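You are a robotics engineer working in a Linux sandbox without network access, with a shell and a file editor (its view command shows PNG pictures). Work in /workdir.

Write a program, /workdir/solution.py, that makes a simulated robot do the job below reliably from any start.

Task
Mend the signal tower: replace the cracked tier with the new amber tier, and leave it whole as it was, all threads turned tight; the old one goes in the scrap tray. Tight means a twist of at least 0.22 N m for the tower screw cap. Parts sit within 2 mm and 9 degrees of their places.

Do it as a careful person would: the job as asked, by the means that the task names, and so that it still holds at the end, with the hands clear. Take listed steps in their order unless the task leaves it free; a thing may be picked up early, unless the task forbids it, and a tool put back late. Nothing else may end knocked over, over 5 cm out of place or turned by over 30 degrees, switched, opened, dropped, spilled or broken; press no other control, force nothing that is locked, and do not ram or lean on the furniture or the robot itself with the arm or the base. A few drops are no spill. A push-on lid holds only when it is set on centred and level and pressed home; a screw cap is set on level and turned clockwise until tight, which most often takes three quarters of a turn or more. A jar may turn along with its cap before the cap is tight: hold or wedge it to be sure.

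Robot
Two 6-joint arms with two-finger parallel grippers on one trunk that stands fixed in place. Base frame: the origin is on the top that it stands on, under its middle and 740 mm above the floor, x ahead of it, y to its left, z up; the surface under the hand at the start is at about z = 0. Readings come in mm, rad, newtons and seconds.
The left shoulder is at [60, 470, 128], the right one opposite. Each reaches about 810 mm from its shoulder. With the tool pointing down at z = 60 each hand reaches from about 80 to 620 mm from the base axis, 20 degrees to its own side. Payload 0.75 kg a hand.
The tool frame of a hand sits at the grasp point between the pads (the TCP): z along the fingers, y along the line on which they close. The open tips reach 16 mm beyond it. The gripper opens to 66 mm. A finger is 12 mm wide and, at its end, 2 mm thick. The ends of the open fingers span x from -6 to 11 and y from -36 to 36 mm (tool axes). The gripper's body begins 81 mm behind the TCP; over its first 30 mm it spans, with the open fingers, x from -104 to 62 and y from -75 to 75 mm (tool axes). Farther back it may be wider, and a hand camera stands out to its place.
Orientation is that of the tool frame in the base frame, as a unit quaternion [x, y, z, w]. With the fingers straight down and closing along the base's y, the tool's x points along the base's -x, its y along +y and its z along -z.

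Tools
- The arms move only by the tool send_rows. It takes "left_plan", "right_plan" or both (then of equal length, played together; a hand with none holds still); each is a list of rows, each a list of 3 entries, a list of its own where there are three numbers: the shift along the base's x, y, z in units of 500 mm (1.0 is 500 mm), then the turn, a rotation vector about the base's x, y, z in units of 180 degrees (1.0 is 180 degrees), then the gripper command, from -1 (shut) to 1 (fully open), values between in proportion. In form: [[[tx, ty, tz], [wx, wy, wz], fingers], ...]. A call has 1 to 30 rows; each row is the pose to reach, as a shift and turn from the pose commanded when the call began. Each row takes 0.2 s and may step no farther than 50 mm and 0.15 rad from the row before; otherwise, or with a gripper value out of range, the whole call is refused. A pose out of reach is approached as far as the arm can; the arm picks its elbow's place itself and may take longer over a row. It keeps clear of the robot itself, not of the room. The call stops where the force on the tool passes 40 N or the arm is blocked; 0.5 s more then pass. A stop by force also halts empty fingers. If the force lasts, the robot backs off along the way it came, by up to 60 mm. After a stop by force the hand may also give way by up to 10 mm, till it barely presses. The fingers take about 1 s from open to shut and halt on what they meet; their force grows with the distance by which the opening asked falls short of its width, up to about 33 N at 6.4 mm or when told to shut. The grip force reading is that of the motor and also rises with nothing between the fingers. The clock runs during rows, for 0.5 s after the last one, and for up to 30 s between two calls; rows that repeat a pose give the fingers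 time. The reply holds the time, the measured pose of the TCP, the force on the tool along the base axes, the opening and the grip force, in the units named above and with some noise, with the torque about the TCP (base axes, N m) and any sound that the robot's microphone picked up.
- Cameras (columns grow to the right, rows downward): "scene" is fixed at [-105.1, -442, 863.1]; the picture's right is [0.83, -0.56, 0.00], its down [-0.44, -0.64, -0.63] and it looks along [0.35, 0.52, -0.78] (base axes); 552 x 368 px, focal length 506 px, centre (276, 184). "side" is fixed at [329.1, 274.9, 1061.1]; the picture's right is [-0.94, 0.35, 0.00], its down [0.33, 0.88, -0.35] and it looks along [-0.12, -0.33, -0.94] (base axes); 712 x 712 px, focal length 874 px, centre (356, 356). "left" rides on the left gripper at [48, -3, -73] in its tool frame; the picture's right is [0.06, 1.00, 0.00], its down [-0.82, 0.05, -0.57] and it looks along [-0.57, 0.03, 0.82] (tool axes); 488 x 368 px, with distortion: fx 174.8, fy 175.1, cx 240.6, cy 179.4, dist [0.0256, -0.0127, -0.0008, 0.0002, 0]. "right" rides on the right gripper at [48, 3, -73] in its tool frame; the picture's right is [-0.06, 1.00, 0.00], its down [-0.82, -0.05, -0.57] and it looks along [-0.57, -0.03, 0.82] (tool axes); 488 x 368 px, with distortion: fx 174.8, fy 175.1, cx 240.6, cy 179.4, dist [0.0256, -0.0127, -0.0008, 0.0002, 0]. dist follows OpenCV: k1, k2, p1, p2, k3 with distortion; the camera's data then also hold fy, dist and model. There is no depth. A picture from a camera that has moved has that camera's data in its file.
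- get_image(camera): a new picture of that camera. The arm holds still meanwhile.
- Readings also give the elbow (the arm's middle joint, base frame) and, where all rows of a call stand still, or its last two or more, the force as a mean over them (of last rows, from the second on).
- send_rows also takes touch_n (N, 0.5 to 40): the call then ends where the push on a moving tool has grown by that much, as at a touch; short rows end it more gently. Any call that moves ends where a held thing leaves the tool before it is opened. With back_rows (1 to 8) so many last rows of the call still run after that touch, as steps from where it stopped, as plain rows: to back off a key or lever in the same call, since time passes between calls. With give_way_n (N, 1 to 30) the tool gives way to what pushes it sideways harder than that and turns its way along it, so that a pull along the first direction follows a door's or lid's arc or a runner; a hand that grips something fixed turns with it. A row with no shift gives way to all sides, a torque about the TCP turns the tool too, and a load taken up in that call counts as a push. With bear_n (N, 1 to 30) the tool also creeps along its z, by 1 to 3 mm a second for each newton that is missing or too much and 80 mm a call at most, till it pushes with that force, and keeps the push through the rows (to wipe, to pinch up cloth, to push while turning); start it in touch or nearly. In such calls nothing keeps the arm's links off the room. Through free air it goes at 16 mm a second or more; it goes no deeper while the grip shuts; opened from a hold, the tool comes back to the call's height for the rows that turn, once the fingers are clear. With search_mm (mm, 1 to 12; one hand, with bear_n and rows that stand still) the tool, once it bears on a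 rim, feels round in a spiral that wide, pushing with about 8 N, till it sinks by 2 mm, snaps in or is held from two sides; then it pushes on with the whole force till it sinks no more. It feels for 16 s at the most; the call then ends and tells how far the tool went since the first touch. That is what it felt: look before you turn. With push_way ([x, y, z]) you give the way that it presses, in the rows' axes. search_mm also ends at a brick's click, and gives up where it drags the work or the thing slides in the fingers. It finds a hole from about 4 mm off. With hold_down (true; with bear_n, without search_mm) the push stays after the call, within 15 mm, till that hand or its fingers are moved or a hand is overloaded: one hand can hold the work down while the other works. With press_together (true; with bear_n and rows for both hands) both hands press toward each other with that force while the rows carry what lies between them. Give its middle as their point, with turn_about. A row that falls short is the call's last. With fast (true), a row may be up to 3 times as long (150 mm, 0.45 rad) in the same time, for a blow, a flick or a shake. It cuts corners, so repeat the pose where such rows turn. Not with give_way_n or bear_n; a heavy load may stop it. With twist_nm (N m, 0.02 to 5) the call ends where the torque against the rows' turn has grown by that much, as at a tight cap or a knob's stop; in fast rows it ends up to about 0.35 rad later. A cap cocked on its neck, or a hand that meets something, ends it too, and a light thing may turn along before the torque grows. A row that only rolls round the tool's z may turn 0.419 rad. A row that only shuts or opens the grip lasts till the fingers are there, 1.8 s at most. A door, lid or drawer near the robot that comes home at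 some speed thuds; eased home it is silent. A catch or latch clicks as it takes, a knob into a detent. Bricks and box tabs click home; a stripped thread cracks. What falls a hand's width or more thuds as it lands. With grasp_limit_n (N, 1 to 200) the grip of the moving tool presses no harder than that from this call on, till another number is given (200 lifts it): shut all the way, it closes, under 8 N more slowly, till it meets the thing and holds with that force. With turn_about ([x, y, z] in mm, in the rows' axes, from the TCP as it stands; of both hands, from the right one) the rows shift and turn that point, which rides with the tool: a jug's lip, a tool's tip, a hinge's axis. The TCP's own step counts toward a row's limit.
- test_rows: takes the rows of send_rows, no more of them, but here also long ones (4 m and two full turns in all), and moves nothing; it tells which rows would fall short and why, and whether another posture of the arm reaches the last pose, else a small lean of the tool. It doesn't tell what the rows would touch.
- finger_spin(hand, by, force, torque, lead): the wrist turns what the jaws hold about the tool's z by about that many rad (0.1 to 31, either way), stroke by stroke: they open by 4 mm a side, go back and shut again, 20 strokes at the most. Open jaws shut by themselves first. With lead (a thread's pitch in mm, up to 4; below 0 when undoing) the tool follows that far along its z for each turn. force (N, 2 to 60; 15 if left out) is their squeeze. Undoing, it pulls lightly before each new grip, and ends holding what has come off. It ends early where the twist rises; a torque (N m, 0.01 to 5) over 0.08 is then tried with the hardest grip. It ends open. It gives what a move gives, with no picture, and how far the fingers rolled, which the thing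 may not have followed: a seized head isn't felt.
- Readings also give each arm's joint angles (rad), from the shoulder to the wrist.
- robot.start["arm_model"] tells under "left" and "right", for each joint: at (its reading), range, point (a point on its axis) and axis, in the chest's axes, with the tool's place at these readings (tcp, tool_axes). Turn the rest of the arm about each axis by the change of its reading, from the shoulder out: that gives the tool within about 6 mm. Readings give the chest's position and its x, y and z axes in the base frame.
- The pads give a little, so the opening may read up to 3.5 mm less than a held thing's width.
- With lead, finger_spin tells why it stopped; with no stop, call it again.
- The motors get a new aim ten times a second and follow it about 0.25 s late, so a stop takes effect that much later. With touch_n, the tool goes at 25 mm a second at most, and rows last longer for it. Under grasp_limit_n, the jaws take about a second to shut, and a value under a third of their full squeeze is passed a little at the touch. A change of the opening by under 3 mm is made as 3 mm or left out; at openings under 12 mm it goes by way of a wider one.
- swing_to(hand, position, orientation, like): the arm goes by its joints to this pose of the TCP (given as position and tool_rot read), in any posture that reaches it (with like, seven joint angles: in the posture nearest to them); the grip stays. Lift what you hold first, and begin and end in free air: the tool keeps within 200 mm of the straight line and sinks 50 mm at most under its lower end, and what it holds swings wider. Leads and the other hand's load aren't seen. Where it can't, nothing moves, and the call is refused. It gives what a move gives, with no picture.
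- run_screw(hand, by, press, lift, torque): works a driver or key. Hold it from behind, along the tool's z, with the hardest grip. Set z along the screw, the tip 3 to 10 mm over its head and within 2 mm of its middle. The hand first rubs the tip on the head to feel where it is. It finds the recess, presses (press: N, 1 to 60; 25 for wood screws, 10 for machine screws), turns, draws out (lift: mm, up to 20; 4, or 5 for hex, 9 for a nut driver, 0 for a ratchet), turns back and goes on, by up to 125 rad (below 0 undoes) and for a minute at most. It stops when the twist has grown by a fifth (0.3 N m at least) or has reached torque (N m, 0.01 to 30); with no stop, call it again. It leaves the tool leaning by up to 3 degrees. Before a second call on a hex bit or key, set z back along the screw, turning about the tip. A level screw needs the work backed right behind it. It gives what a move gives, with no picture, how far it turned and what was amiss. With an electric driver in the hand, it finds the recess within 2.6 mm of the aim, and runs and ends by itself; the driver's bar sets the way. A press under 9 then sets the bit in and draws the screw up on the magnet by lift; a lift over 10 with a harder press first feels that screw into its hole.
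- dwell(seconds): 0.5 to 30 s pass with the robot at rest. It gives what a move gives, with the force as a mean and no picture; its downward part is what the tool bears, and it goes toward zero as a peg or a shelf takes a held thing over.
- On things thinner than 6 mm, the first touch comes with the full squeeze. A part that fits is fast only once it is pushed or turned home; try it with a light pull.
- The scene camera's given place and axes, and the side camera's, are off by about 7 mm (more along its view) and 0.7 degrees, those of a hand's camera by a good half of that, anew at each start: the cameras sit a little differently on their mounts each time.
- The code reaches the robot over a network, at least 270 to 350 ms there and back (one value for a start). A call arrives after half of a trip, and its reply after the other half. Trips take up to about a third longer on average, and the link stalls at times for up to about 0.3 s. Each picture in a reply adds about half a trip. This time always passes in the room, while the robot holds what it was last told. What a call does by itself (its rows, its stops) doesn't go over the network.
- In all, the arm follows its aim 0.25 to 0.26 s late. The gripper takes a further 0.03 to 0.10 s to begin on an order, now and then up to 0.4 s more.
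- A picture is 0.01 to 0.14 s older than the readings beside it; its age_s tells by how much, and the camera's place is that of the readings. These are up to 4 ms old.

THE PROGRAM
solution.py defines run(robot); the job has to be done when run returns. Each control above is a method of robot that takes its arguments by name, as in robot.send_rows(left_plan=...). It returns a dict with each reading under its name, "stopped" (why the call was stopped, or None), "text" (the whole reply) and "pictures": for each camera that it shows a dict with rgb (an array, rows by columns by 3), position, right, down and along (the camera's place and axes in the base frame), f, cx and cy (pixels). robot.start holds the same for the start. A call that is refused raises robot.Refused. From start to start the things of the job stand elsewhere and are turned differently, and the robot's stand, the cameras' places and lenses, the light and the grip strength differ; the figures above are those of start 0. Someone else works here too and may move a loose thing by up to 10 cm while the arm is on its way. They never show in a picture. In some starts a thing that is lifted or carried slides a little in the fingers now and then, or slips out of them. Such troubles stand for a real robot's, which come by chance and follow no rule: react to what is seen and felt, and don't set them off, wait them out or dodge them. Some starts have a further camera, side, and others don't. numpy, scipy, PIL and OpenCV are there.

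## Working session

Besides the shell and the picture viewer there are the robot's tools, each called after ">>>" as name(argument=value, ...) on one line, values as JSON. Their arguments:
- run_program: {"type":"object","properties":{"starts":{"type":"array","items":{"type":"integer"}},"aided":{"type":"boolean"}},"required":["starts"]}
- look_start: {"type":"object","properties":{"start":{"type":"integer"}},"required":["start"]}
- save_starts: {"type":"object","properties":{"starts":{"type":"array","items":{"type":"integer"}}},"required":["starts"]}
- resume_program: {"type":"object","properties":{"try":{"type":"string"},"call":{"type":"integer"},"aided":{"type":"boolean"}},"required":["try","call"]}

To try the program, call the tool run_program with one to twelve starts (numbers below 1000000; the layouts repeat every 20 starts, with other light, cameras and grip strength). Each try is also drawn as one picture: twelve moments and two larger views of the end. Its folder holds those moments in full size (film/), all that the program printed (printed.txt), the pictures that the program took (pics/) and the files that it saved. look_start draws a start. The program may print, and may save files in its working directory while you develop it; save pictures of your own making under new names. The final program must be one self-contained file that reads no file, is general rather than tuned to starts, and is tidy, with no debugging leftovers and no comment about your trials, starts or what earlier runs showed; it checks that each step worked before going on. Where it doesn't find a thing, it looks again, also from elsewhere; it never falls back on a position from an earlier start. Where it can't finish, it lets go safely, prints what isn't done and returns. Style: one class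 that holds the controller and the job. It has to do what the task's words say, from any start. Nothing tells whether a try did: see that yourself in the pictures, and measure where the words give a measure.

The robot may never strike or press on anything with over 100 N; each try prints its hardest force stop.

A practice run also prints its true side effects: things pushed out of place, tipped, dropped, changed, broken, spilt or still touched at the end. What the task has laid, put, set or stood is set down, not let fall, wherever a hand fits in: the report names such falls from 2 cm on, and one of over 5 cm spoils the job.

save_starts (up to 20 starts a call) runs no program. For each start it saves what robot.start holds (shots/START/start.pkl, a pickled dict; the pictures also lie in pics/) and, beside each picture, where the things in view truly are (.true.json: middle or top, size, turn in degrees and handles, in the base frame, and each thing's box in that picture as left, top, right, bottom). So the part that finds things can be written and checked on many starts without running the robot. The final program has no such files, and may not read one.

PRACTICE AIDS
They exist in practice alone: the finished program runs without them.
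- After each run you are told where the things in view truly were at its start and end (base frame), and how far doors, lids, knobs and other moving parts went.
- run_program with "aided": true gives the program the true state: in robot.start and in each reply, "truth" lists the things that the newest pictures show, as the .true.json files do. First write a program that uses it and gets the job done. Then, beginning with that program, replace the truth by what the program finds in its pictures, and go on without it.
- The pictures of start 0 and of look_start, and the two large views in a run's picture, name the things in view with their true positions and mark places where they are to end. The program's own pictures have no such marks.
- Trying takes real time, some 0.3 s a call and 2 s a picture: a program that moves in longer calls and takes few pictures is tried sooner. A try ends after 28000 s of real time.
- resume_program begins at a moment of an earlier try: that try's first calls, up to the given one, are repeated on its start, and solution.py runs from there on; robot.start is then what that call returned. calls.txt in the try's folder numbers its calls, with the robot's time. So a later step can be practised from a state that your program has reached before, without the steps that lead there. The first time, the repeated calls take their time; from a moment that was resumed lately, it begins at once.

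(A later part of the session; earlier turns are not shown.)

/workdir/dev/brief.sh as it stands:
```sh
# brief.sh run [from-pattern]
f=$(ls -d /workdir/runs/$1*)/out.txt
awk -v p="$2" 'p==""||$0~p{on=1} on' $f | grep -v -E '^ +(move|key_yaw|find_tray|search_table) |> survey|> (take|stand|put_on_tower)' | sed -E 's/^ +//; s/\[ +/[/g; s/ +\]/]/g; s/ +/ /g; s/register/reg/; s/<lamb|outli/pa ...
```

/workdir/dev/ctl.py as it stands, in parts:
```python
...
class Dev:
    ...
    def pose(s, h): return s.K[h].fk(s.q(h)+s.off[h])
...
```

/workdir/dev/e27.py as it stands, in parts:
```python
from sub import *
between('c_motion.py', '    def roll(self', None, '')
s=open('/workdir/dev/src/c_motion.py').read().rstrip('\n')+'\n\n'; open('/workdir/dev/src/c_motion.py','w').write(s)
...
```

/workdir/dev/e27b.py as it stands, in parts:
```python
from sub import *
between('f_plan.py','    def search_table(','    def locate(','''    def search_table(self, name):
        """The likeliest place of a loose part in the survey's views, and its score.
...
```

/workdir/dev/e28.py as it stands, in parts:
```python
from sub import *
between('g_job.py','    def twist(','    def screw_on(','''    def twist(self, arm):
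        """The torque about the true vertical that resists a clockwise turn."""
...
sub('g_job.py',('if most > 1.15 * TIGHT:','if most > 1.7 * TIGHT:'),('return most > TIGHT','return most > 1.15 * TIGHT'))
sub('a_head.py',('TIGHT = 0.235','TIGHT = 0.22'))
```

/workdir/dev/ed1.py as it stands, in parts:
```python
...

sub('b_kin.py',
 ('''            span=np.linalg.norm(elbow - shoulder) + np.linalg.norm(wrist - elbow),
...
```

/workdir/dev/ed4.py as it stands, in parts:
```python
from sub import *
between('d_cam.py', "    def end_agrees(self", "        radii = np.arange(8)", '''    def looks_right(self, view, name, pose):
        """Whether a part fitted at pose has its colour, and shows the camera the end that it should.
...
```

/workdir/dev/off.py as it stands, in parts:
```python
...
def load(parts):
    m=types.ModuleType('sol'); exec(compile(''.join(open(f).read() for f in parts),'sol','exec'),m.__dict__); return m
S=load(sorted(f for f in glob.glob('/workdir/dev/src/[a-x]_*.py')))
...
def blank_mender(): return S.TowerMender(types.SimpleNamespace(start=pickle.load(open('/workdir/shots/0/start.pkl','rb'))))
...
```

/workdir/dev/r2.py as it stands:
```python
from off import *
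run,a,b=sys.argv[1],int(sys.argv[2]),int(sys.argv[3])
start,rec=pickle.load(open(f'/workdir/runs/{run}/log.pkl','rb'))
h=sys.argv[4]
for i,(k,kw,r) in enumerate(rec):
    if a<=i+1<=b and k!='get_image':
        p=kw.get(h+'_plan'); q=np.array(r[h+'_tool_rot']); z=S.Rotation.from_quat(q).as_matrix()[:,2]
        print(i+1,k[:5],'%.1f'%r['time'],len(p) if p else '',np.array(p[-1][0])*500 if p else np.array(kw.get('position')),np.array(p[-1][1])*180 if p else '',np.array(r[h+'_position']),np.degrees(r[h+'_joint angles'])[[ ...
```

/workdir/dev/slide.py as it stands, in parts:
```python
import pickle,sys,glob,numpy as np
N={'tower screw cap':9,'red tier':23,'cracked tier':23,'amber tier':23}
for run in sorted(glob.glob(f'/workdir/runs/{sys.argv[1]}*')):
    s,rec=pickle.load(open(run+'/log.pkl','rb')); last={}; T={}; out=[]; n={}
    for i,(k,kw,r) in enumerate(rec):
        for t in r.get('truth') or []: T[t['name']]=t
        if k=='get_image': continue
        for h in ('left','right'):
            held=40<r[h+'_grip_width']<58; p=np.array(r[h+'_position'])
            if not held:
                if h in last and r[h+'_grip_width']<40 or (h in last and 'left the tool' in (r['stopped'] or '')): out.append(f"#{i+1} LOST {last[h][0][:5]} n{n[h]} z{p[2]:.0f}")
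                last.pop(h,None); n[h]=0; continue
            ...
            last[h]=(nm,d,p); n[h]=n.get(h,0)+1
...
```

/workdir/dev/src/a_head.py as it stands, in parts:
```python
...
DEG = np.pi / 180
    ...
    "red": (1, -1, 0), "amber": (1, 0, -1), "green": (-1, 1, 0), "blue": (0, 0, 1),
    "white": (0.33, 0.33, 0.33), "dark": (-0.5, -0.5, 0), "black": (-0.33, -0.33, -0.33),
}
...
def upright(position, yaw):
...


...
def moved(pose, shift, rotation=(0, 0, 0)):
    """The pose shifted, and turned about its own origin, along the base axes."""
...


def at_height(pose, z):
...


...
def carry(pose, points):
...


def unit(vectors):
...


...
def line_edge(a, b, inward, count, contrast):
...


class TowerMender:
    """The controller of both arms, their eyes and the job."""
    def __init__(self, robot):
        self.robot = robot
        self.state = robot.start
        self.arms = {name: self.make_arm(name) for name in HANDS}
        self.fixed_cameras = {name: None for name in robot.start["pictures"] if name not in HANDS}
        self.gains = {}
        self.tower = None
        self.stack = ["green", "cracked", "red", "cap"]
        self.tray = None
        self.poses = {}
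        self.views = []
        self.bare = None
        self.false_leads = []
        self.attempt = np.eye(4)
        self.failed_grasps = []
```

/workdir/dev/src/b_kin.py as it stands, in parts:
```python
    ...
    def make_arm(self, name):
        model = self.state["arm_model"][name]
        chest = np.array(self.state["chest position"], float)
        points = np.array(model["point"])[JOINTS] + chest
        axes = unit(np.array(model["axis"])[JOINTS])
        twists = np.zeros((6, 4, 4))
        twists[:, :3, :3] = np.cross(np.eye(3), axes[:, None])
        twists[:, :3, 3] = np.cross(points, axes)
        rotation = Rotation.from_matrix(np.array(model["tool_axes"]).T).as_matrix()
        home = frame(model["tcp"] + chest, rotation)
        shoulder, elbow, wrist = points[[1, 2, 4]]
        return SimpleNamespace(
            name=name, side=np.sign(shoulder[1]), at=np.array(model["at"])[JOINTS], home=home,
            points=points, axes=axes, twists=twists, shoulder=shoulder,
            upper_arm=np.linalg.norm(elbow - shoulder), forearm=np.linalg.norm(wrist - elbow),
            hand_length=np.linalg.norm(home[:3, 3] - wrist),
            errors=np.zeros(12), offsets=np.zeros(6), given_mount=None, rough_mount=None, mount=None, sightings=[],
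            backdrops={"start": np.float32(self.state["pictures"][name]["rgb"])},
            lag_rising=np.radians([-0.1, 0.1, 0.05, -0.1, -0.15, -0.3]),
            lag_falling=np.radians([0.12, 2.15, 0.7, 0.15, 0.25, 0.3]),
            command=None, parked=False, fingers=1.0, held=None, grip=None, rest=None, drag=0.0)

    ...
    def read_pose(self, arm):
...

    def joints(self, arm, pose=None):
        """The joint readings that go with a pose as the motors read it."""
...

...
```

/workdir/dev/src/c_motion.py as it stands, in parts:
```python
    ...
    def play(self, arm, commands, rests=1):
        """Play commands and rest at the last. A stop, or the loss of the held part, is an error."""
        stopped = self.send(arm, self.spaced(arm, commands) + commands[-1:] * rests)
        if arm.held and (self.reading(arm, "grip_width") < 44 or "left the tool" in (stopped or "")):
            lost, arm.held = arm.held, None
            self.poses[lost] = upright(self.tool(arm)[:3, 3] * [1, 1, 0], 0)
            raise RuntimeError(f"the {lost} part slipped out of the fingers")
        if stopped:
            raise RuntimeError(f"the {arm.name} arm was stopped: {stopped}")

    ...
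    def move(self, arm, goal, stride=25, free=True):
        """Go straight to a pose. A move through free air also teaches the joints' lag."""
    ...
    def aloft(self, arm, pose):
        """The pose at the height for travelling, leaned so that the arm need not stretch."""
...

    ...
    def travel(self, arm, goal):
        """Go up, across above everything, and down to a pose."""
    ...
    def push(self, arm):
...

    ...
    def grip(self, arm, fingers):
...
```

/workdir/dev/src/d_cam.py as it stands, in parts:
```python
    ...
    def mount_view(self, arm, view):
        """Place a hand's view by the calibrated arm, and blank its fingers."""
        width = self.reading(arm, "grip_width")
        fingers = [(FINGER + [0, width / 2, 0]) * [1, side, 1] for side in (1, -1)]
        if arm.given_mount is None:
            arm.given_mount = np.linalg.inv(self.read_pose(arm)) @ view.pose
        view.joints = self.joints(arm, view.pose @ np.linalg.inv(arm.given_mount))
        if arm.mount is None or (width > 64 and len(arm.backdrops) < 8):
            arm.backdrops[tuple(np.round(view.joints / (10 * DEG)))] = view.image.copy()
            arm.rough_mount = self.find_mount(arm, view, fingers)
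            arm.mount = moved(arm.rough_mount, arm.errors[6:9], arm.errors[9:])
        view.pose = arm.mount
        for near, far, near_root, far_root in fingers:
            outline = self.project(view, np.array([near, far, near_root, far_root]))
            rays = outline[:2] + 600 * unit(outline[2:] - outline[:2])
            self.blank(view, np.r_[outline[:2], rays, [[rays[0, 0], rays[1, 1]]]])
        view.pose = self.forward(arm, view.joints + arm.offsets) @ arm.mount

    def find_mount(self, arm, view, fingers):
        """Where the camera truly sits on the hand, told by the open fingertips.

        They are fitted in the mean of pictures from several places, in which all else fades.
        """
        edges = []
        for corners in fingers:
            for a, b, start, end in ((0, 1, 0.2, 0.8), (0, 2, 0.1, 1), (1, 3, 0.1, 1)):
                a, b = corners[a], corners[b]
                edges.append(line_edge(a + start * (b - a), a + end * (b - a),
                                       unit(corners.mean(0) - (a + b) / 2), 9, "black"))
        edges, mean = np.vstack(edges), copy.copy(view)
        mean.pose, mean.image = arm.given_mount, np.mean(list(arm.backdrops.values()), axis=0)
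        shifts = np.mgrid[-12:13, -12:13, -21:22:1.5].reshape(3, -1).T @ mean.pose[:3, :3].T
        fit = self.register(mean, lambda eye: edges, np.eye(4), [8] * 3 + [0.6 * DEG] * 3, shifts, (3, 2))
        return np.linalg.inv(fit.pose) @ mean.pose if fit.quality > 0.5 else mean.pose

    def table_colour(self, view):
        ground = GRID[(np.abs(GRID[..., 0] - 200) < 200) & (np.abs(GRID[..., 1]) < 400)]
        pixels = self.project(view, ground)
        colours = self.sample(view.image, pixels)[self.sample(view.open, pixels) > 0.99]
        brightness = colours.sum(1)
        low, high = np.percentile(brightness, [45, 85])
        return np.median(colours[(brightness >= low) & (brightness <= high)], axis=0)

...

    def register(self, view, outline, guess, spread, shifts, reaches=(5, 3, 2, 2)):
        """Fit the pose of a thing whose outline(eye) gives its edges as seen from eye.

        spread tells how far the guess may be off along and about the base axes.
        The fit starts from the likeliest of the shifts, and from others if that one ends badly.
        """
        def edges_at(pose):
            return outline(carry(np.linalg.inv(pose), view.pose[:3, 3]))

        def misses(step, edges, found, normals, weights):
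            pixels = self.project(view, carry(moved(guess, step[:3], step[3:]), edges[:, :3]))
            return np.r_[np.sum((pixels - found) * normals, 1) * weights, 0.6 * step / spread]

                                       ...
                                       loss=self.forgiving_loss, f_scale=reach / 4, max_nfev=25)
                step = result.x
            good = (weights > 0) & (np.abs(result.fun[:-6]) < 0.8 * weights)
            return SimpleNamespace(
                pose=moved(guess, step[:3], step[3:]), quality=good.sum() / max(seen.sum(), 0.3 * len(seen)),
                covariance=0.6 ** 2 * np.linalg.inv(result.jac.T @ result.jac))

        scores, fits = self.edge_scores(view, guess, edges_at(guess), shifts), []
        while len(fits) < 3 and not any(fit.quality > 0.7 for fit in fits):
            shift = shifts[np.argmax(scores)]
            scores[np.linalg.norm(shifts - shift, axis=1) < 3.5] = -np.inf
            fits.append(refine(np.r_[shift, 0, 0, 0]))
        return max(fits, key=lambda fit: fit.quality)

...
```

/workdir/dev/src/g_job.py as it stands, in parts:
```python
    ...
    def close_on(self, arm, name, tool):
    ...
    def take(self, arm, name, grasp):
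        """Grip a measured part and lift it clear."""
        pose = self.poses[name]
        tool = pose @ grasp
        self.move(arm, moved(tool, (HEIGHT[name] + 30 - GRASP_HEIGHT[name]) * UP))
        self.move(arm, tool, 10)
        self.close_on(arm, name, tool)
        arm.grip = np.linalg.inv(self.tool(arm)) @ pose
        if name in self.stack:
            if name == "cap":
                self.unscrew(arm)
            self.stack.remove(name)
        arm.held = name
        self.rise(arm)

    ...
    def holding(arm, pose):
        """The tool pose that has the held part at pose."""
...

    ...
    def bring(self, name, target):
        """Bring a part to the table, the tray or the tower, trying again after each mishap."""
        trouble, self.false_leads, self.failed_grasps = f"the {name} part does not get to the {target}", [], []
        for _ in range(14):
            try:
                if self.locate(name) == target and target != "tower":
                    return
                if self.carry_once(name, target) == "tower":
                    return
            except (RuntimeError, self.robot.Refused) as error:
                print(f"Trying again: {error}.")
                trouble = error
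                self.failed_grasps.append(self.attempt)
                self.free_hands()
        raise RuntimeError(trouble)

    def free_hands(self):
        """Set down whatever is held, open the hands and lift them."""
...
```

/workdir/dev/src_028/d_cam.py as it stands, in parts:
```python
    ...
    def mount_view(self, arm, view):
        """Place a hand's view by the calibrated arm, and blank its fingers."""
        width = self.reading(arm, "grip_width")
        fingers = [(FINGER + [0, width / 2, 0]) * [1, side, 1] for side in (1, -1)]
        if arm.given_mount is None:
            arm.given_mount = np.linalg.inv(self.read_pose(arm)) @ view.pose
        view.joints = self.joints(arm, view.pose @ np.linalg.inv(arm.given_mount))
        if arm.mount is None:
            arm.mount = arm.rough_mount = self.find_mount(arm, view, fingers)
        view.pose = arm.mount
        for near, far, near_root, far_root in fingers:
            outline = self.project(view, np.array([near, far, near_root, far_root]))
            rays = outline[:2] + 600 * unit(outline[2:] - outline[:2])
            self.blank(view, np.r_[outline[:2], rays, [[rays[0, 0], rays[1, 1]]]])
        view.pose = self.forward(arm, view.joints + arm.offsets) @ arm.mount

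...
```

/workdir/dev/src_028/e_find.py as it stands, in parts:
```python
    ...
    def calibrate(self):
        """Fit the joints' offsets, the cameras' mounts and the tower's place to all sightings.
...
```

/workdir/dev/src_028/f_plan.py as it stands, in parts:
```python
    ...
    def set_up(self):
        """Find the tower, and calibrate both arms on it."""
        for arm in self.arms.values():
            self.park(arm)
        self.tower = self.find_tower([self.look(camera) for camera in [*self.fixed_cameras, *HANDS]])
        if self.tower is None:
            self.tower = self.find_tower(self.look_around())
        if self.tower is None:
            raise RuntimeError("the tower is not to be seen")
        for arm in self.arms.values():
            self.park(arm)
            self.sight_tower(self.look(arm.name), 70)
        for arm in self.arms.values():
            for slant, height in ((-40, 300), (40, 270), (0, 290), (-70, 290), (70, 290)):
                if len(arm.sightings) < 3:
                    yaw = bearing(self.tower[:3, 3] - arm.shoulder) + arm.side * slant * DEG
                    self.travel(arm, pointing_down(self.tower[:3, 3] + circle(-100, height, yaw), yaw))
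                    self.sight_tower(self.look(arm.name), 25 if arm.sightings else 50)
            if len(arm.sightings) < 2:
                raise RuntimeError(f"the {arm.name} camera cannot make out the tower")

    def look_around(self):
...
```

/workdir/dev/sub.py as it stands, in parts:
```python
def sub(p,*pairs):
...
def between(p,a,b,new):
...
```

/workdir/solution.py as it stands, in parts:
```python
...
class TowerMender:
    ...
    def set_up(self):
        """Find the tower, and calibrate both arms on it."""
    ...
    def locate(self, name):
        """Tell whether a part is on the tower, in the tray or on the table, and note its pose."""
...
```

```bash
cd /workdir; cat > /tmp/e3.py <<'EOF'
from sub import *
sub('a_head.py',('''"black": (-0.33, -0.33, -0.33),''','''"finger": (-1, -0.3, 0.7),'''))
sub('b_kin.py',
("""            errors=np.zeros(12), offsets=np.zeros(6), given_mount=None, rough_mount=None, mount=None, sightings=[],
            backdrops={"start": np.float32(self.state["pictures"][name]["rgb"])},
""","""            errors=np.zeros(12), offsets=np.zeros(6), sightings=[],
            given_mount=None, rough_mount=None, mount=None, mount_quality=0,
            backdrops={"start": np.float32(self.state["pictures"][name]["rgb"])},
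"""))
between('d_cam.py',"        if arm.given_mount is None:\n","        view.pose = arm.mount\n",
"""        if arm.mount is None:
            arm.mount = arm.rough_mount = arm.given_mount = np.linalg.inv(self.read_pose(arm)) @ view.pose
        view.joints = self.joints(arm, view.pose @ np.linalg.inv(arm.given_mount))
        if width > 64 and arm.mount_quality < 0.99:
            self.find_mount(arm, view, fingers)
""")
between('d_cam.py',"    def find_mount(","    def table_colour(",
'''    def find_mount(self, arm, view, fingers):
        """Note where the camera truly sits on the hand, as told by the open fingertips.

        They are fitted in the mean of pictures from several places, in which all else fades.
        """
        edges = []
        for corners in fingers:
            for a, b, start, end in ((0, 1, 0.2, 0.8), (0, 2, 0.1, 1), (1, 3, 0.1, 1)):
                a, b = corners[a], corners[b]
                edges.append(line_edge(a + start * (b - a), a + end * (b - a),
                                       unit(corners.mean(0) - (a + b) / 2), 9, "finger"))
        arm.backdrops[tuple(np.round(view.joints / (10 * DEG)))] = view.image.copy()
        edges, mean = np.vstack(edges), copy.copy(view)
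        mean.pose, mean.image = arm.given_mount, np.mean(list(arm.backdrops.values()), axis=0)
        shifts = np.mgrid[-12:13, -12:13, -21:22:1.5].reshape(3, -1).T @ mean.pose[:3, :3].T
        fit = self.register(mean, lambda eye: edges, np.eye(4), [8] * 3 + [0.6 * DEG] * 3, shifts, (3, 2), 8, 0.95)
        if fit.quality >= max(arm.mount_quality, 0.5):
            arm.rough_mount, arm.mount_quality = np.linalg.inv(fit.pose) @ mean.pose, fit.quality
            arm.mount = arm.rough_mount
            if arm.sightings:
                self.calibrate()

''')
sub('d_cam.py',("shifts, reaches=(5, 3, 2, 2)):","shifts, reaches=(5, 3, 2, 2), tries=3, enough=0.7):"),
("while len(fits) < 3 and not any(fit.quality > 0.7 for fit in fits):","while len(fits) < tries and not any(fit.quality > enough for fit in fits):"),
("and from others if that one ends badly.","and from others till its quality is enough."))
sub('f_plan.py',("if len(arm.sightings) < 3:","if len(arm.sightings) < 3 or arm.mount_quality < 0.95:"))
EOF
PYTHONPATH=dev python3 /tmp/e3.py; cd dev; cat > m6.py <<'EOF'
from off import *
import copy
D=pickle.load(open('mounts.pkl','rb')); m=blank_mender(); R=[]; rng=np.random.default_rng(int(sys.argv[1]))
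def fit(k,ids):
    v,ims,w,given=D[k]; v=copy.copy(v); v.open=v.open.astype(np.float32); v.joints=np.zeros(6); v.image=np.float32(ims[ids[0]])
    arm=m.arms[k[1]]; arm.given_mount=given; arm.backdrops={i:np.float32(ims[i]) for i in ids[1:]}; arm.mount_quality=0
    q={}; rg=m.register
    def reg(*a): q['f']=rg(*a); return q['f']
    m.register=reg; m.find_mount(arm,v,[(S.FINGER+[0,w/2,0])*[1,s,1] for s in (1,-1)]); del m.register
    return S.carry(q['f'].pose,np.array([0,0,8.])),q['f'].quality
for k in D:
    N=len(D[k][1]); gold=fit(k,list(range(N)))
    for n in (1,2,2,3,4,5):
        ids=list(rng.permutation(N)[:n]); p,q=fit(k,ids); R.append((n,np.linalg.norm(p-gold[0]),q))
        if R[-1][1]>.6 or gold[1]<.95: print(k,ids,'gold q%.2f'%gold[1],'err %.1f q%.2f'%R[-1][1:],flush=True)
R=np.array(R)
for lo,hi in ((0,.8),(.8,.9),(.9,.95),(.95,.99),(.99,2)):
    s=R[(R[:,2]>=lo)&(R[:,2]<hi)]; print(lo,len(s),s[:,1].mean().round(2),s[:,1].max().round(2))
EOF
(python3 m6.py 1 > /tmp/m6a.txt & python3 m6.py 2 > /tmp/m6b.txt; wait); cat /tmp/m6a.txt /tmp/m6b.txt | sed 's/np.int64//g'
```

```text
('9', 'right') [(8)] gold q1.00 err 10.9 q0.70
('40', 'right') [(6)] gold q1.00 err 10.2 q0.81
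('41', 'right') [(1)] gold q1.00 err 13.2 q0.78
('42', 'left') [(0), (3)] gold q0.98 err 0.8 q0.80
('42', 'right') [(1)] gold q1.00 err 12.3 q0.76
('60', 'right') [(2)] gold q0.96 err 12.3 q0.80
0 16 3.27 13.18
0.8 23 0.56 10.22
0.9 63 0.11 0.35
0.95 107 0.08 0.28
0.99 355 0.07 0.34
('0', 'left') [(2)] gold q1.00 err 0.7 q0.80
('3', 'right') [(5), (1)] gold q1.00 err 11.0 q0.83
('9', 'left') [(9)] gold q1.00 err 10.3 q0.65
('27', 'right') [(0)] gold q1.00 err 12.3 q0.81
('37', 'right') [(4)] gold q1.00 err 10.0 q0.80
('7', 'right') [(0)] gold q1.00 err 13.3 q0.83
('42', 'left') [(0), (3)] gold q0.98 err 0.8 q0.80
('50', 'right') [(3), (6)] gold q1.00 err 11.2 q0.80
('60', 'right') [(2)] gold q0.96 err 12.3 q0.80
0 14 3.33 12.35
0.8 26 1.52 13.27
0.9 55 0.11 0.37
0.95 111 0.08 0.34
0.99 358 0.08 0.44
```

```bash
cd /workdir; cat > /tmp/e4.py <<'EOF'
from sub import *
sub('f_plan.py',("""            if len(arm.sightings) < 2:
                raise RuntimeError(f"the {arm.name} camera cannot make out the tower")
""","""            if len(arm.sightings) < 2 or arm.mount_quality < 0.85:
                raise RuntimeError(f"the {arm.name} camera cannot make out the tower and the fingers")
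"""))
sub('g_job.py',("""        self.move(arm, tool, 10)
        self.close_on(arm, name, tool)
""","""        self.move(arm, tool, 10)
        if self.push(arm) > 12:
            tool = at_height(tool, self.tool(arm)[2, 3] + 3)
        self.close_on(arm, name, tool)
"""),('''"""Grip a measured part and lift it clear."""''','''"""Grip a measured part, a little higher if the fingertips touch down, and lift it clear."""'''))
EOF
PYTHONPATH=dev python3 /tmp/e4.py
for r in runs/029_*; do s=${r#*start}; [ $s = 60 ] && continue; echo "$s twist: $(grep turn_cap $r/out.txt | tail -4 | sed -E 's/.*twist ([-0-9.]+).*/\1/' | tr '\n' ' ') | maxFz $(grep -E '^ +(move|feel|settle|grip)' $r/out.txt | sed -E 's/.*F\[([^]]*)\].*/\1/' | awk '{if($3>m)m=$3} END{print m}') | search $(grep -c search_mm $r/out.txt) | $(grep -E 'plan ' $r/out.txt | awk '{printf "%s:%s>%s ", $2, substr($3,1,1), $5}') $(grep -c SOUND $r/out.txt)"; done; python3 dev/slide.py 029
```

```text
41 twist: 0.24 0.32 0.37 0.43  | maxFz 19. | search 0 | cap:r>table red:r>table cracked:l>tray amber:r>tower amber:r>tower amber:r>tower red:r>tower red:r>tower red:r>tower cap:r>tower  0
48 twist: 0.33 0.41 0.41 0.49  | maxFz 18.8 | search 0 | cap:r>table red:r>table cracked:l>tray amber:r>tower amber:r>tower red:r>tower cap:l>tower  0
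50 twist: -0.06 0.30 0.34 0.42  | maxFz 15.1 | search 1 | cap:r>table red:r>table cracked:l>tray amber:r>tower amber:r>tower red:r>tower cap:r>tower  0
51 twist: 0.33 0.41 0.41 0.46  | maxFz 15.6 | search 0 | cap:r>table red:r>table cracked:l>tray amber:r>tower amber:r>tower red:r>tower cap:r>tower cap:r>tower  0
52 twist: 0.27 0.41 0.39 0.44  | maxFz 19. | search 0 | cap:r>table red:r>table cracked:l>tray amber:r>tower amber:r>tower red:r>tower cap:r>tower  0
53 twist: 0.30 0.35 0.38 0.45  | maxFz 16.1 | search 0 | cap:r>table red:r>table cracked:l>tray amber:r>tower amber:r>tower red:r>tower cap:r>tower cap:r>tower  0
54 twist: 0.35 0.32 0.40 0.44  | maxFz 16.7 | search 0 | cap:l>table red:l>table cracked:l>tray amber:l>tower amber:l>tower red:l>tower cap:l>tower  0
56 twist: -0.01 0.32 0.36 0.43  | maxFz 16.6 | search 0 | cap:r>table red:r>table cracked:l>tray amber:r>tower amber:r>tower red:r>tower cap:r>tower  0
57 twist: 0.30 0.33 0.41 0.48  | maxFz 16.6 | search 0 | cap:l>table red:l>table cracked:l>tray amber:r>tower amber:r>tower red:l>tower cap:l>tower  0
58 twist: 0.34 0.38 0.40 0.46  | maxFz 16.8 | search 0 | cap:r>table red:r>table cracked:l>tray amber:r>tower red:r>tower cap:r>tower  0
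59 twist: 0.34 0.37 0.41 0.46  | maxFz 15.4 | search 0 | cap:r>table red:r>table cracked:l>tray amber:r>tower red:r>tower cap:r>tower  0
029_start41 #236 LOST red t n1 z142
029_start48 
029_start50 
029_start51 #264 LOST tower n1 z113
029_start52 
029_start53 
029_start54 
029_start56 
029_start57 
029_start58 
029_start59 
029_start60 
```

```bash
cd /workdir; cat > /tmp/e5.py <<'EOF'
from sub import *
sub('a_head.py',("        self.false_leads = []\n","        self.fallen = None\n        self.false_leads = []\n"))
sub('c_motion.py',("""            lost, arm.held = arm.held, None
            self.poses[lost] = upright(self.tool(arm)[:3, 3] * [1, 1, 0], 0)
            raise RuntimeError(f"the {lost} part slipped out of the fingers")
""","""            self.fallen, arm.held = arm.held, None
            self.poses[self.fallen] = upright(self.tool(arm)[:3, 3] * [1, 1, 0], 0)
            raise RuntimeError(f"the {self.fallen} part slipped out of the fingers")
"""))
sub('g_job.py',('''        """Bring a part to the table, the tray or the tower, trying again after each mishap."""
''','''        """Bring a part to the table, the tray or the tower, trying again after each mishap.

        One that fell into the tray is taken up again and set down there, if a hand can get at it.
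        """
'''),("""                if self.locate(name) == target and target != "tower":
                    return
""","""                if self.locate(name) == target and (target == "table" or (target == "tray" and self.fallen != name)):
                    return
                self.fallen = None
"""))
EOF
PYTHONPATH=dev python3 /tmp/e5.py; cat dev/scen2.py; cat > dev/scen3.py <<'EOF'

_once = []
_pit = TowerMender.put_in_tray
def _drop(m, arm, goal):
    if _once: return _pit(m, arm, goal)
    _once.append(1)
    m.travel(arm, m.aloft(arm, m.holding(arm, moved(goal, (8, -10, 0)))))
    m.grip(arm, 1); m.robot.dwell(seconds=2)
    m.fallen, arm.held = arm.held, None
    m.poses[m.fallen] = upright(m.tool(arm)[:3, 3] * [1, 1, 0], 0)
    raise RuntimeError("dropped on purpose")
TowerMender.put_in_tray = _drop
def _mend(m):
    m.set_up(); m.locate("amber"); m.bring("cap", "table"); m.bring("red", "table"); m.bring("cracked", "tray"); m.free_hands()
TowerMender.mend = _mend
EOF
bash dev/build.sh 1; cat dev/scen3.py >> solution.py
```

```text
def run(robot):
    m = TowerMender(_Proxy(robot))
    try:
        m.set_up(); x, y = m.tower[:2, 3]
        m.bring('cap', 'table')
        extra = x < 250
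        if extra or x < 300:
            so = m.screw_on
            def screw_on(arm):
                g = arm.grip.copy(); arm.grip = arm.grip @ frame(3 * UP); so(arm)
            m.screw_on = screw_on
        m.bring('cap', 'tower')
        if extra:
            arm = [a for a in m.arms.values() if not a.parked][0]
            m.move(arm, m.holding(arm, moved(m.poses['cap'], 14 * UP))); m.move(arm, m.holding(arm, m.poses['cap']), 8)
            m.regrip_cap(arm, 60 * DEG, 0)
            for _ in range(14):
                m.turn_cap(arm, -2 * DEG); m.robot.get_image(camera='scene'); L(_tr('cap'))
        m.free_hands()
    except Exception: traceback.print_exc(file=_OUT); print(traceback.format_exc()[-600:])
    print(f"calls {_D['n']} t {_D.get('t')}")
    pickle.dump((robot.start, _REC), open('log.pkl', 'wb'))
1688 solution.py
```

>>> run_program(starts=[60,41,54,63], aided=true)

```text
start 60: the program ran to its end; ended at 368 s after 176 calls; force stops 0; side effects: tw cracked was dropped, not set down; picture: runs/030_start60/film.png
truly, at the start (base frame, mm): green tier middle [220.0, -50.0, 65.0], turned -90.0 degrees; amber tier middle [101.0, -24.0, 23.0], turned 144.0 degrees; red tier middle [220.0, -50.0, 145.0], turned -90.0 degrees; tower screw cap middle [220.0, -50.0, 177.0], turned -90.0 degrees; cracked tier middle [220.0, -50.0, 105.0], turned -90.0 degrees; scrap top [270.0, 190.0, 4.0], turned -87.0 degrees; scrap tray middle [270.0, 190.0, 20.0], turned -87.0 degrees; purple tier middle [330.0, -275.0, 23.0], turned -20.0 degrees; signal tower leaflet middle [551.0, 72.0, 133.0], turned -74.0 degrees; blue tier middle [260.0, -350.0, 23.0], turned -120.0 degrees
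truly, at the end (base frame, mm): green tier middle [220.0, -50.0, 65.0], turned -90.0 degrees; amber tier middle [101.0, -24.0, 23.0], turned 144.0 degrees; red tier middle [278.0, -184.0, 23.0], turned -136.0 degrees; tower screw cap middle [378.0, -106.0, 9.0], turned -94.0 degrees; cracked tier middle [290.0, 168.0, 31.0], turned -32.0 degrees; scrap top [270.0, 188.0, 4.0], turned -87.0 degrees; blue tier middle [260.0, -350.0, 23.0], turned -120.0 degrees; purple tier middle [330.0, -275.0, 23.0], turned -20.0 degrees; scrap tray middle [270.0, 188.0, 20.0], turned -87.0 degrees
Trying again: dropped on purpose.
Trying again: the left arm fell short of its aim.
calls 176 t 366.0 cpu 24

start 41: the program ran to its end; ended at 362 s after 175 calls; force stops 0; side effects: none; picture: runs/030_start41/film.png
truly, at the start (base frame, mm): green tier middle [220.0, -100.0, 65.0], turned -90.0 degrees; amber tier middle [328.0, -8.0, 23.0], turned 179.0 degrees; red tier middle [220.0, -100.0, 145.0], turned -90.0 degrees; tower screw cap middle [220.0, -100.0, 177.0], turned -90.0 degrees; cracked tier middle [220.0, -100.0, 105.0], turned -90.0 degrees; scrap top [270.0, 140.0, 4.0], turned -87.0 degrees; purple tier middle [330.0, -325.0, 23.0], turned -20.0 degrees; blue tier middle [260.0, -400.0, 23.0], turned -120.0 degrees
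truly, at the end (base frame, mm): green tier middle [220.0, -100.0, 65.0], turned -90.0 degrees; amber tier middle [341.0, -23.0, 23.0], turned -179.0 degrees; red tier middle [337.0, -216.0, 23.0], turned -164.0 degrees; tower screw cap middle [75.0, -177.0, 9.0], turned -24.0 degrees; cracked tier middle [271.0, 136.0, 27.0], turned -104.0 degrees; scrap top [270.0, 140.0, 4.0], turned -87.0 degrees; blue tier middle [260.0, -400.0, 23.0], turned -120.0 degrees; purple tier middle [330.0, -325.0, 23.0], turned -20.0 degrees; scrap tray middle [270.0, 140.0, 20.0], turned -87.0 degrees
Trying again: dropped on purpose.
calls 175 t 360.0 cpu 24

start 54: the program ran to its end; ended at 401 s after 195 calls; force stops 0; side effects: none; picture: runs/030_start54/film.png
truly, at the start (base frame, mm): green tier middle [320.0, 50.0, 65.0], turned -90.0 degrees; amber tier middle [126.0, -66.0, 23.0], turned -124.0 degrees; red tier middle [320.0, 50.0, 145.0], turned -90.0 degrees; tower screw cap middle [320.0, 50.0, 177.0], turned -90.0 degrees; cracked tier middle [320.0, 50.0, 105.0], turned -90.0 degrees; scrap top [370.0, 290.0, 4.0], turned -87.0 degrees; scrap tray middle [370.0, 290.0, 20.0], turned -87.0 degrees; blue tier middle [360.0, -250.0, 23.0], turned -120.0 degrees; signal tower leaflet middle [590.0, 265.0, 133.0], turned -85.0 degrees; purple tier middle [430.0, -175.0, 23.0], turned -20.0 degrees
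truly, at the end (base frame, mm): green tier middle [320.0, 50.0, 65.0], turned -90.0 degrees; amber tier middle [126.0, -66.0, 23.0], turned -124.0 degrees; red tier middle [218.0, 176.0, 23.0], turned -179.0 degrees; tower screw cap middle [159.0, 76.0, 9.0], turned -80.0 degrees; cracked tier middle [378.0, 286.0, 27.0], turned 111.0 degrees; scrap top [370.0, 290.0, 4.0], turned -87.0 degrees; blue tier middle [360.0, -250.0, 23.0], turned -120.0 degrees; scrap tray middle [370.0, 290.0, 20.0], turned -87.0 degrees; purple tier middle [430.0, -175.0, 23.0], turned -20.0 degrees; signal tower leaflet middle [590.0, 265.0, 133.0], turned -85.0 degrees
Trying again: dropped on purpose.
calls 195 t 399.0 cpu 21

start 63: the program ran to its end; ended at 372 s after 184 calls; force stops 0; side effects: none; picture: runs/030_start63/film.png
truly, at the start (base frame, mm): green tier middle [120.0, -50.0, 65.0], turned -90.0 degrees; amber tier middle [247.0, -53.0, 23.0], turned -155.0 degrees; red tier middle [120.0, -50.0, 145.0], turned -90.0 degrees; tower screw cap middle [120.0, -50.0, 177.0], turned -90.0 degrees; cracked tier middle [120.0, -50.0, 105.0], turned -90.0 degrees; scrap top [170.0, 190.0, 4.0], turned -87.0 degrees; signal tower leaflet middle [415.0, 193.0, 133.0], turned -92.0 degrees; scrap tray middle [170.0, 190.0, 20.0], turned -87.0 degrees; purple tier middle [230.0, -275.0, 23.0], turned -20.0 degrees; blue tier middle [160.0, -350.0, 23.0], turned -120.0 degrees
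truly, at the end (base frame, mm): green tier middle [120.0, -50.0, 65.0], turned -90.0 degrees; amber tier middle [247.0, -53.0, 23.0], turned -155.0 degrees; red tier middle [312.0, -182.0, 23.0], turned 164.0 degrees; tower screw cap middle [152.0, -201.0, 9.0], turned -108.0 degrees; cracked tier middle [168.0, 189.0, 27.0], turned 44.0 degrees; scrap top [170.0, 189.0, 4.0], turned -87.0 degrees; blue tier middle [160.0, -350.0, 23.0], turned -120.0 degrees; purple tier middle [230.0, -275.0, 23.0], turned -20.0 degrees; signal tower leaflet middle [415.0, 193.0, 133.0], turned -92.0 degrees; scrap tray middle [170.0, 189.0, 20.0], turned -87.0 degrees
Trying again: dropped on purpose.
calls 184 t 370.4 cpu 21
```

```bash
cd /workdir; bash dev/brief.sh 030_start60 'dropped on purpose' 200 | tail -32; grep -n -A14 'take left cracked' runs/030_start60/out.txt | tail -16 | sed -E 's/ +/ /g' | cut -c1-200; grep lamb runs/030_start60/out.txt | sed -E 's/ +/ /g'; for s in 41 54 63; do grep -E 'plan cracked|locate cracked' runs/030_start$s/out.txt | sed -E 's/ +/ /g' | cut -c1-150; done
```

```text
168- # 153 SOUND ['heard: thud']
--
205: > take left cracked #166 t348
206- move #167 l [295.3 189.4 76.6] h58 l44.6 s0.593 F[-0.2 -0.7 2.1] Tz0.20 w65.8 miss[-1.6 -2.1 2.2][-0.4 -0. -0.2]
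207- EXC RuntimeError('the left arm fell short of its aim')
208- > free_hands #170 t355
209- move #171 l [295.4 185.2 236.8] h79 l44.8 s0.702 F[ 0.4 -1.6 -3.9] Tz0.15 w65.8 miss[ 2.2 -2.6 1.2][-1. 0.4 -0.2]
210- move #172 l [226.4 340.9 333.1] h-67 l22.3 s0.704 F[ 0.8 -1.5 -4.2] Tz0.07 w65.8 miss[ 3.6 -0.9 -3.1][ 0.3 0.9 -0.2]
211- anchor #173 t366.0 l [229.3 340.8 329.7] h-68 l21.8 s0.703 F[-0.9 1.2 -0.4] Tz0.01 w65.8 lag [ 0.1 -0.4 0.2 -0.3 -0.2 0.2]
212- > survey #173 t366
213- register f41 left tower q0.80 d[-0.6 -7.9 -6.6] [ 1. -0. -0.9]
214- register f42 right tower q0.79 d[-0.2 4.6 -6.5] [-3.1 0.3 0.1]
215- find_tray [272. 188. 0.] yaw96.0 tilt0.0
216- search_table cracked [288. 172. 0.] 0.62
217- locate cracked tray [276. 152.4 30.5] yaw58.6 tilt90.0 TRUE [290.0, 168.0] z-5.0 key-122 tilt90
218-> free_hands #176 t366
 register f0 left <lamb q0.91 d[-3.8 -2.1 6.8] [ 0.4 -0.2 0.2]
 register f1 right <lamb q1.00 d[ 4.3 6.4 -3.7] [-0.1 -0.2 -0. ]
 register f2 left <lamb q0.89 d[-3.8 -2.1 6.8] [ 0.4 -0.3 0.2]
 register f5 left <lamb q0.96 d[-3.7 -2.2 6.6] [ 0.4 -0.3 0.1]
 register f7 left <lamb q1.00 d[-3.7 -2.2 6.6] [ 0.3 -0.3 0.1]
 locate cracked tower [ 227. -101.2 82. ] yaw179.7 tilt0.0 TRUE [220.0, -100.0] z82.0 key-180 tilt0
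 plan cracked left -> tray [280. 132. 4.] yaw-105.0 tilt0.0 from [ 227. -101.2 116. ] yaw104.7 tilt156.0
 locate cracked table [176. -12. 0.] yaw0.0 tilt0.0 TRUE [169.0, -11.0] z0.0 key161 tilt0
 plan cracked left -> tray [276. 132. 4.] yaw90.0 tilt0.0 from [176. -12. 34.] yaw75.0 tilt180.0
 plan cracked left -> tray [276. 132. 4.] yaw165.0 tilt0.0 from [174.9 -16.2 36.4] yaw159.5 tilt180.0
 locate cracked tray [280. 136. 4.] yaw165.1 tilt0.0 TRUE [271.0, 136.0] z4.0 key166 tilt0
 locate cracked tower [324.1 52.3 82. ] yaw179.7 tilt0.0 TRUE [320.0, 50.0] z82.0 key-180 tilt0
 plan cracked left -> tray [384. 288. 4.] yaw-84.0 tilt0.0 from [324.1 52.3 116. ] yaw74.7 tilt180.0
 locate cracked tray [388. 252. 4.] yaw0.0 tilt0.0 TRUE [378.0, 248.0] z4.0 key-81 tilt0
 plan cracked left -> tray [384. 288. 4.] yaw51.0 tilt0.0 from [388. 252. 38.] yaw120.0 tilt180.0
 plan cracked left -> tray [384. 288. 4.] yaw21.0 tilt0.0 from [385.3 249.2 38.4] yaw68.4 tilt168.0
 locate cracked tray [388. 292. 4.] yaw20.9 tilt0.0 TRUE [378.0, 286.0] z4.0 key21 tilt0
 locate cracked tower [128.4 -50. 82. ] yaw-179.6 tilt0.0 TRUE [120.0, -50.0] z82.0 key-180 tilt0
 plan cracked left -> tray [172. 184. 4.] yaw-84.0 tilt0.0 from [128.4 -50. 116. ] yaw75.4 tilt168.0
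 locate cracked tray [184. 140. 4.] yaw0.0 tilt0.0 TRUE [172.0, 139.0] z4.0 key-103 tilt0
 plan cracked left -> tray [176. 188. 4.] yaw60.0 tilt0.0 from [184. 140. 38.] yaw105.0 tilt168.0
 plan cracked left -> tray [176. 188. 4.] yaw-45.0 tilt0.0 from [181. 138.2 40.8] yaw106.6 tilt168.0
 locate cracked tray [176. 192. 4.] yaw-45.0 tilt0.0 TRUE [168.0, 189.0] z4.0 key-46 tilt0
```

```bash
cd /workdir; sed -n 168,206p runs/030_start60/out.txt | sed -E 's/ +/ /g' | cut -c1-170; cd dev; python3 r2.py 030_start60 166 171 left | cut -c1-220; python3 - <<'EOF'
import pickle
s,rec=pickle.load(open('/workdir/runs/030_start60/log.pkl','rb'))
for i in range(166,171): print(rec[i][2]['left_contact_force'], [ (t['name'],t['centre']) for t in rec[i][2].get('truth') or [] if 'crack' in t['name'] or 'tray' in t['name']])
EOF
ls ../runs/030_start60/pics | tail -8; grep -n image ../runs/030_start60/calls.txt | tail -8 | cut -c1-100
```

```text
 # 153 SOUND ['heard: thud']
 grip #153 1 l [276.8 177.8 241.4] h51 l12.7 s0.747 F[ 4.5 -6.7 3.1] Tz0.03 w65.8
 > free_hands #154 t320
 move #155 l [226.9 341.4 335. ] h-68 l22.3 s0.706 F[ 0.7 -1.2 -4.4] Tz0.13 w65.8 miss[ 3.1 -1.4 -5. ][0.3 1.3 0.1]
 anchor #156 t325.2 l [228.6 340.5 331.1] h-68 l22.0 s0.705 F[ 1. -1.1 3.4] Tz-0.02 w65.8 lag [ 0. -0.3 -0. -0.1 0.1 -0. ]
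 > survey #156 t325
 register f33 left tower q0.79 d[-2.1 -8.8 -8.3] [ 0.8 -0. -0.6]
 register f34 right tower q0.75 d[ -0.9 5.7 -10.5] [-4.9 0.5 0.4]
 find_tray [272. 192. 0.] yaw96.0 tilt0.0
 search_table cracked [292. 176. 0.] 0.62
 locate cracked tray [292. 176. 4.] yaw0.0 tilt0.0 TRUE [290.0, 170.0] z-5.0 key-122 tilt90
 plan cracked left -> tray [272. 192. 4.] yaw-9.0 tilt0.0 from [292. 176. 38.] yaw180.0 tilt180.0
 > inspect left cracked #159 t325
 move #160 l [268.8 174.3 235.9] h55 l0.1 s0.784 F[-3.9 6.2 -3.6] Tz-0.02 w65.8 miss[-1.8 1.7 2.1][ 0. -0.1 0.2]
 move #161 l [267.5 175.4 97.5] h55 l0.1 s0.657 F[ 1.1 -0.5 3.5] Tz0.00 w65.8 miss[-0.5 0.6 -1.5][-0. 0.1 -0.1]
 register f35 left outli q0.19 d[ 7.8 15.9 -3.6] [-0.1 0.1 -0. ]
 key_yaw -124.7
 looks_right True
 register f36 left outli q0.23 d[ 7.5 13.9 1. ] [0.1 0.2 0. ]
 looks_right True
 register f37 left outli q0.95 d[-6.2 -0.1 0.3] [ 0.1 -0. -1.8]
 looks_right True
 looks_right True
 inspect [274.3 156. 30.9] yaw58.2 tilt90.0 TRUE [290.0, 170.0] z-5.0 key-122 tilt90 tower [220. -46.1]
 plan cracked left -> table [100. 120. 0.] yaw-30.0 tilt0.0 from [294.3 188.2 36.5] yaw-121.8 tilt135.0
 > inspect left cracked #162 t336
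 move #163 l [268.8 172.8 240.2] h55 l0.3 s0.789 F[ 0.1 0.3 -4.8] Tz-0.02 w65.8 miss[-1.2 2.6 -2.2][-0.1 0.2 -0.2]
 move #164 l [282.6 167. 237.8] h83 l44.8 s0.709 F[ 0.3 -0.2 1.9] Tz0.08 w65.8 miss[-1.5 -0.1 0.2][-0.2 0.1 -0.1]
 move #165 l [278.8 168.1 92.8] h62 l45.2 s0.596 F[-1.2 1.3 3.2] Tz-0.04 w65.8 miss[ 2.3 -1.2 1.7][ 0.1 -0.2 -0. ]
 register f38 left outli q0.20 d[ 13. -19.6 2.7] [ 0.6 -0.1 -0. ]
 looks_right True
 register f39 left outli q0.20 d[11.9 10.4 -2.3] [ 0. 0. -0.]
 looks_right True
 register f40 left outli q0.98 d[-0.3 -1. 0.3] [ 0. -0. 0.5]
 looks_right True
 looks_right True
 inspect [274. 154.9 31.2] yaw58.6 tilt90.0 TRUE [290.0, 170.0] z-5.0 key-122 tilt90 tower [220. -46.1]
 > take left cracked #166 t348
 move #167 l [295.3 189.4 76.6] h58 l44.6 s0.593 F[-0.2 -0.7 2.1] Tz0.20 w65.8 miss[-1.6 -2.1 2.2][-0.4 -0. -0.2]
167 send_ 350.6 3 [ 16.29  23.53 -16.43] [ 0.62 -0.3   0.42] [301.6 181.8  77.2] [ 28.2  11.3 118.2  51.9  62.9  56.3] T [ 0.02 -0.12  0.2 ] 0.08
168 send_ 352.4 5 [ -0.88  -2.45 -41.64] [-0.04 -0.24 -0.03] [304.  176.1  48. ] [ 28.5  15.6 119.5  56.   59.1  48.7] T [-0.35 -0.25 -0.11] -0.35
169 send_ 353.9 3 [-2.42  4.67 -8.59] [1.4  0.87 0.49] [304.  176.   47.3] [ 28.4  15.7 119.8  56.6  58.8  47.7] T [-0.53 -0.64 -0.13] -0.67
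170 send_ 355.4 3 [-1.05  0.85 -1.09] [ 0.53  0.02 -0.27] [304.1 175.8  47.1] [ 28.4  15.6 119.8  56.6  58.6  47.8] T [-0.88 -0.66  0.05] -0.66
171 send_ 358.2 10 [  2.07  -8.74 228.08] [-5.34 -4.21 -0.85] [299.3 175.8 240.7] [ 28.7  -2.1 101.7  46.5  81.5  77.1] T [-0.14 -0.09  0.15] 0.00
[-0.2, -0.7, 2.1] [('cracked tier', [290.0, 170.0, 31.0]), ('scrap tray', [270.0, 190.0, 20.0])]
[0.2, 4.5, 18.3] [('cracked tier', [291.0, 167.0, 31.0]), ('scrap tray', [272.0, 186.0, 20.0])]
[1.2, -0.2, 25.8] [('cracked tier', [291.0, 166.0, 31.0]), ('scrap tray', [272.0, 185.0, 20.0])]
[2.1, 2.2, 27.9] [('cracked tier', [291.0, 166.0, 31.0]), ('scrap tray', [272.0, 185.0, 20.0])]
[0.4, -1.6, -3.9] [('cracked tier', [290.0, 168.0, 31.0]), ('scrap tray', [270.0, 188.0, 20.0])]
200_left.json
200_left.png
209_left.json
209_left.png
210_right.json
210_right.png
211_scene.json
211_scene.png
157:157 325.5 s get_image
158:158 326.2 s get_image
159:159 327.0 s get_image
162:162 336.6 s get_image
166:166 348.5 s get_image
174:174 366.4 s get_image
175:175 367.1 s get_image
176:176 367.8 s get_image
```

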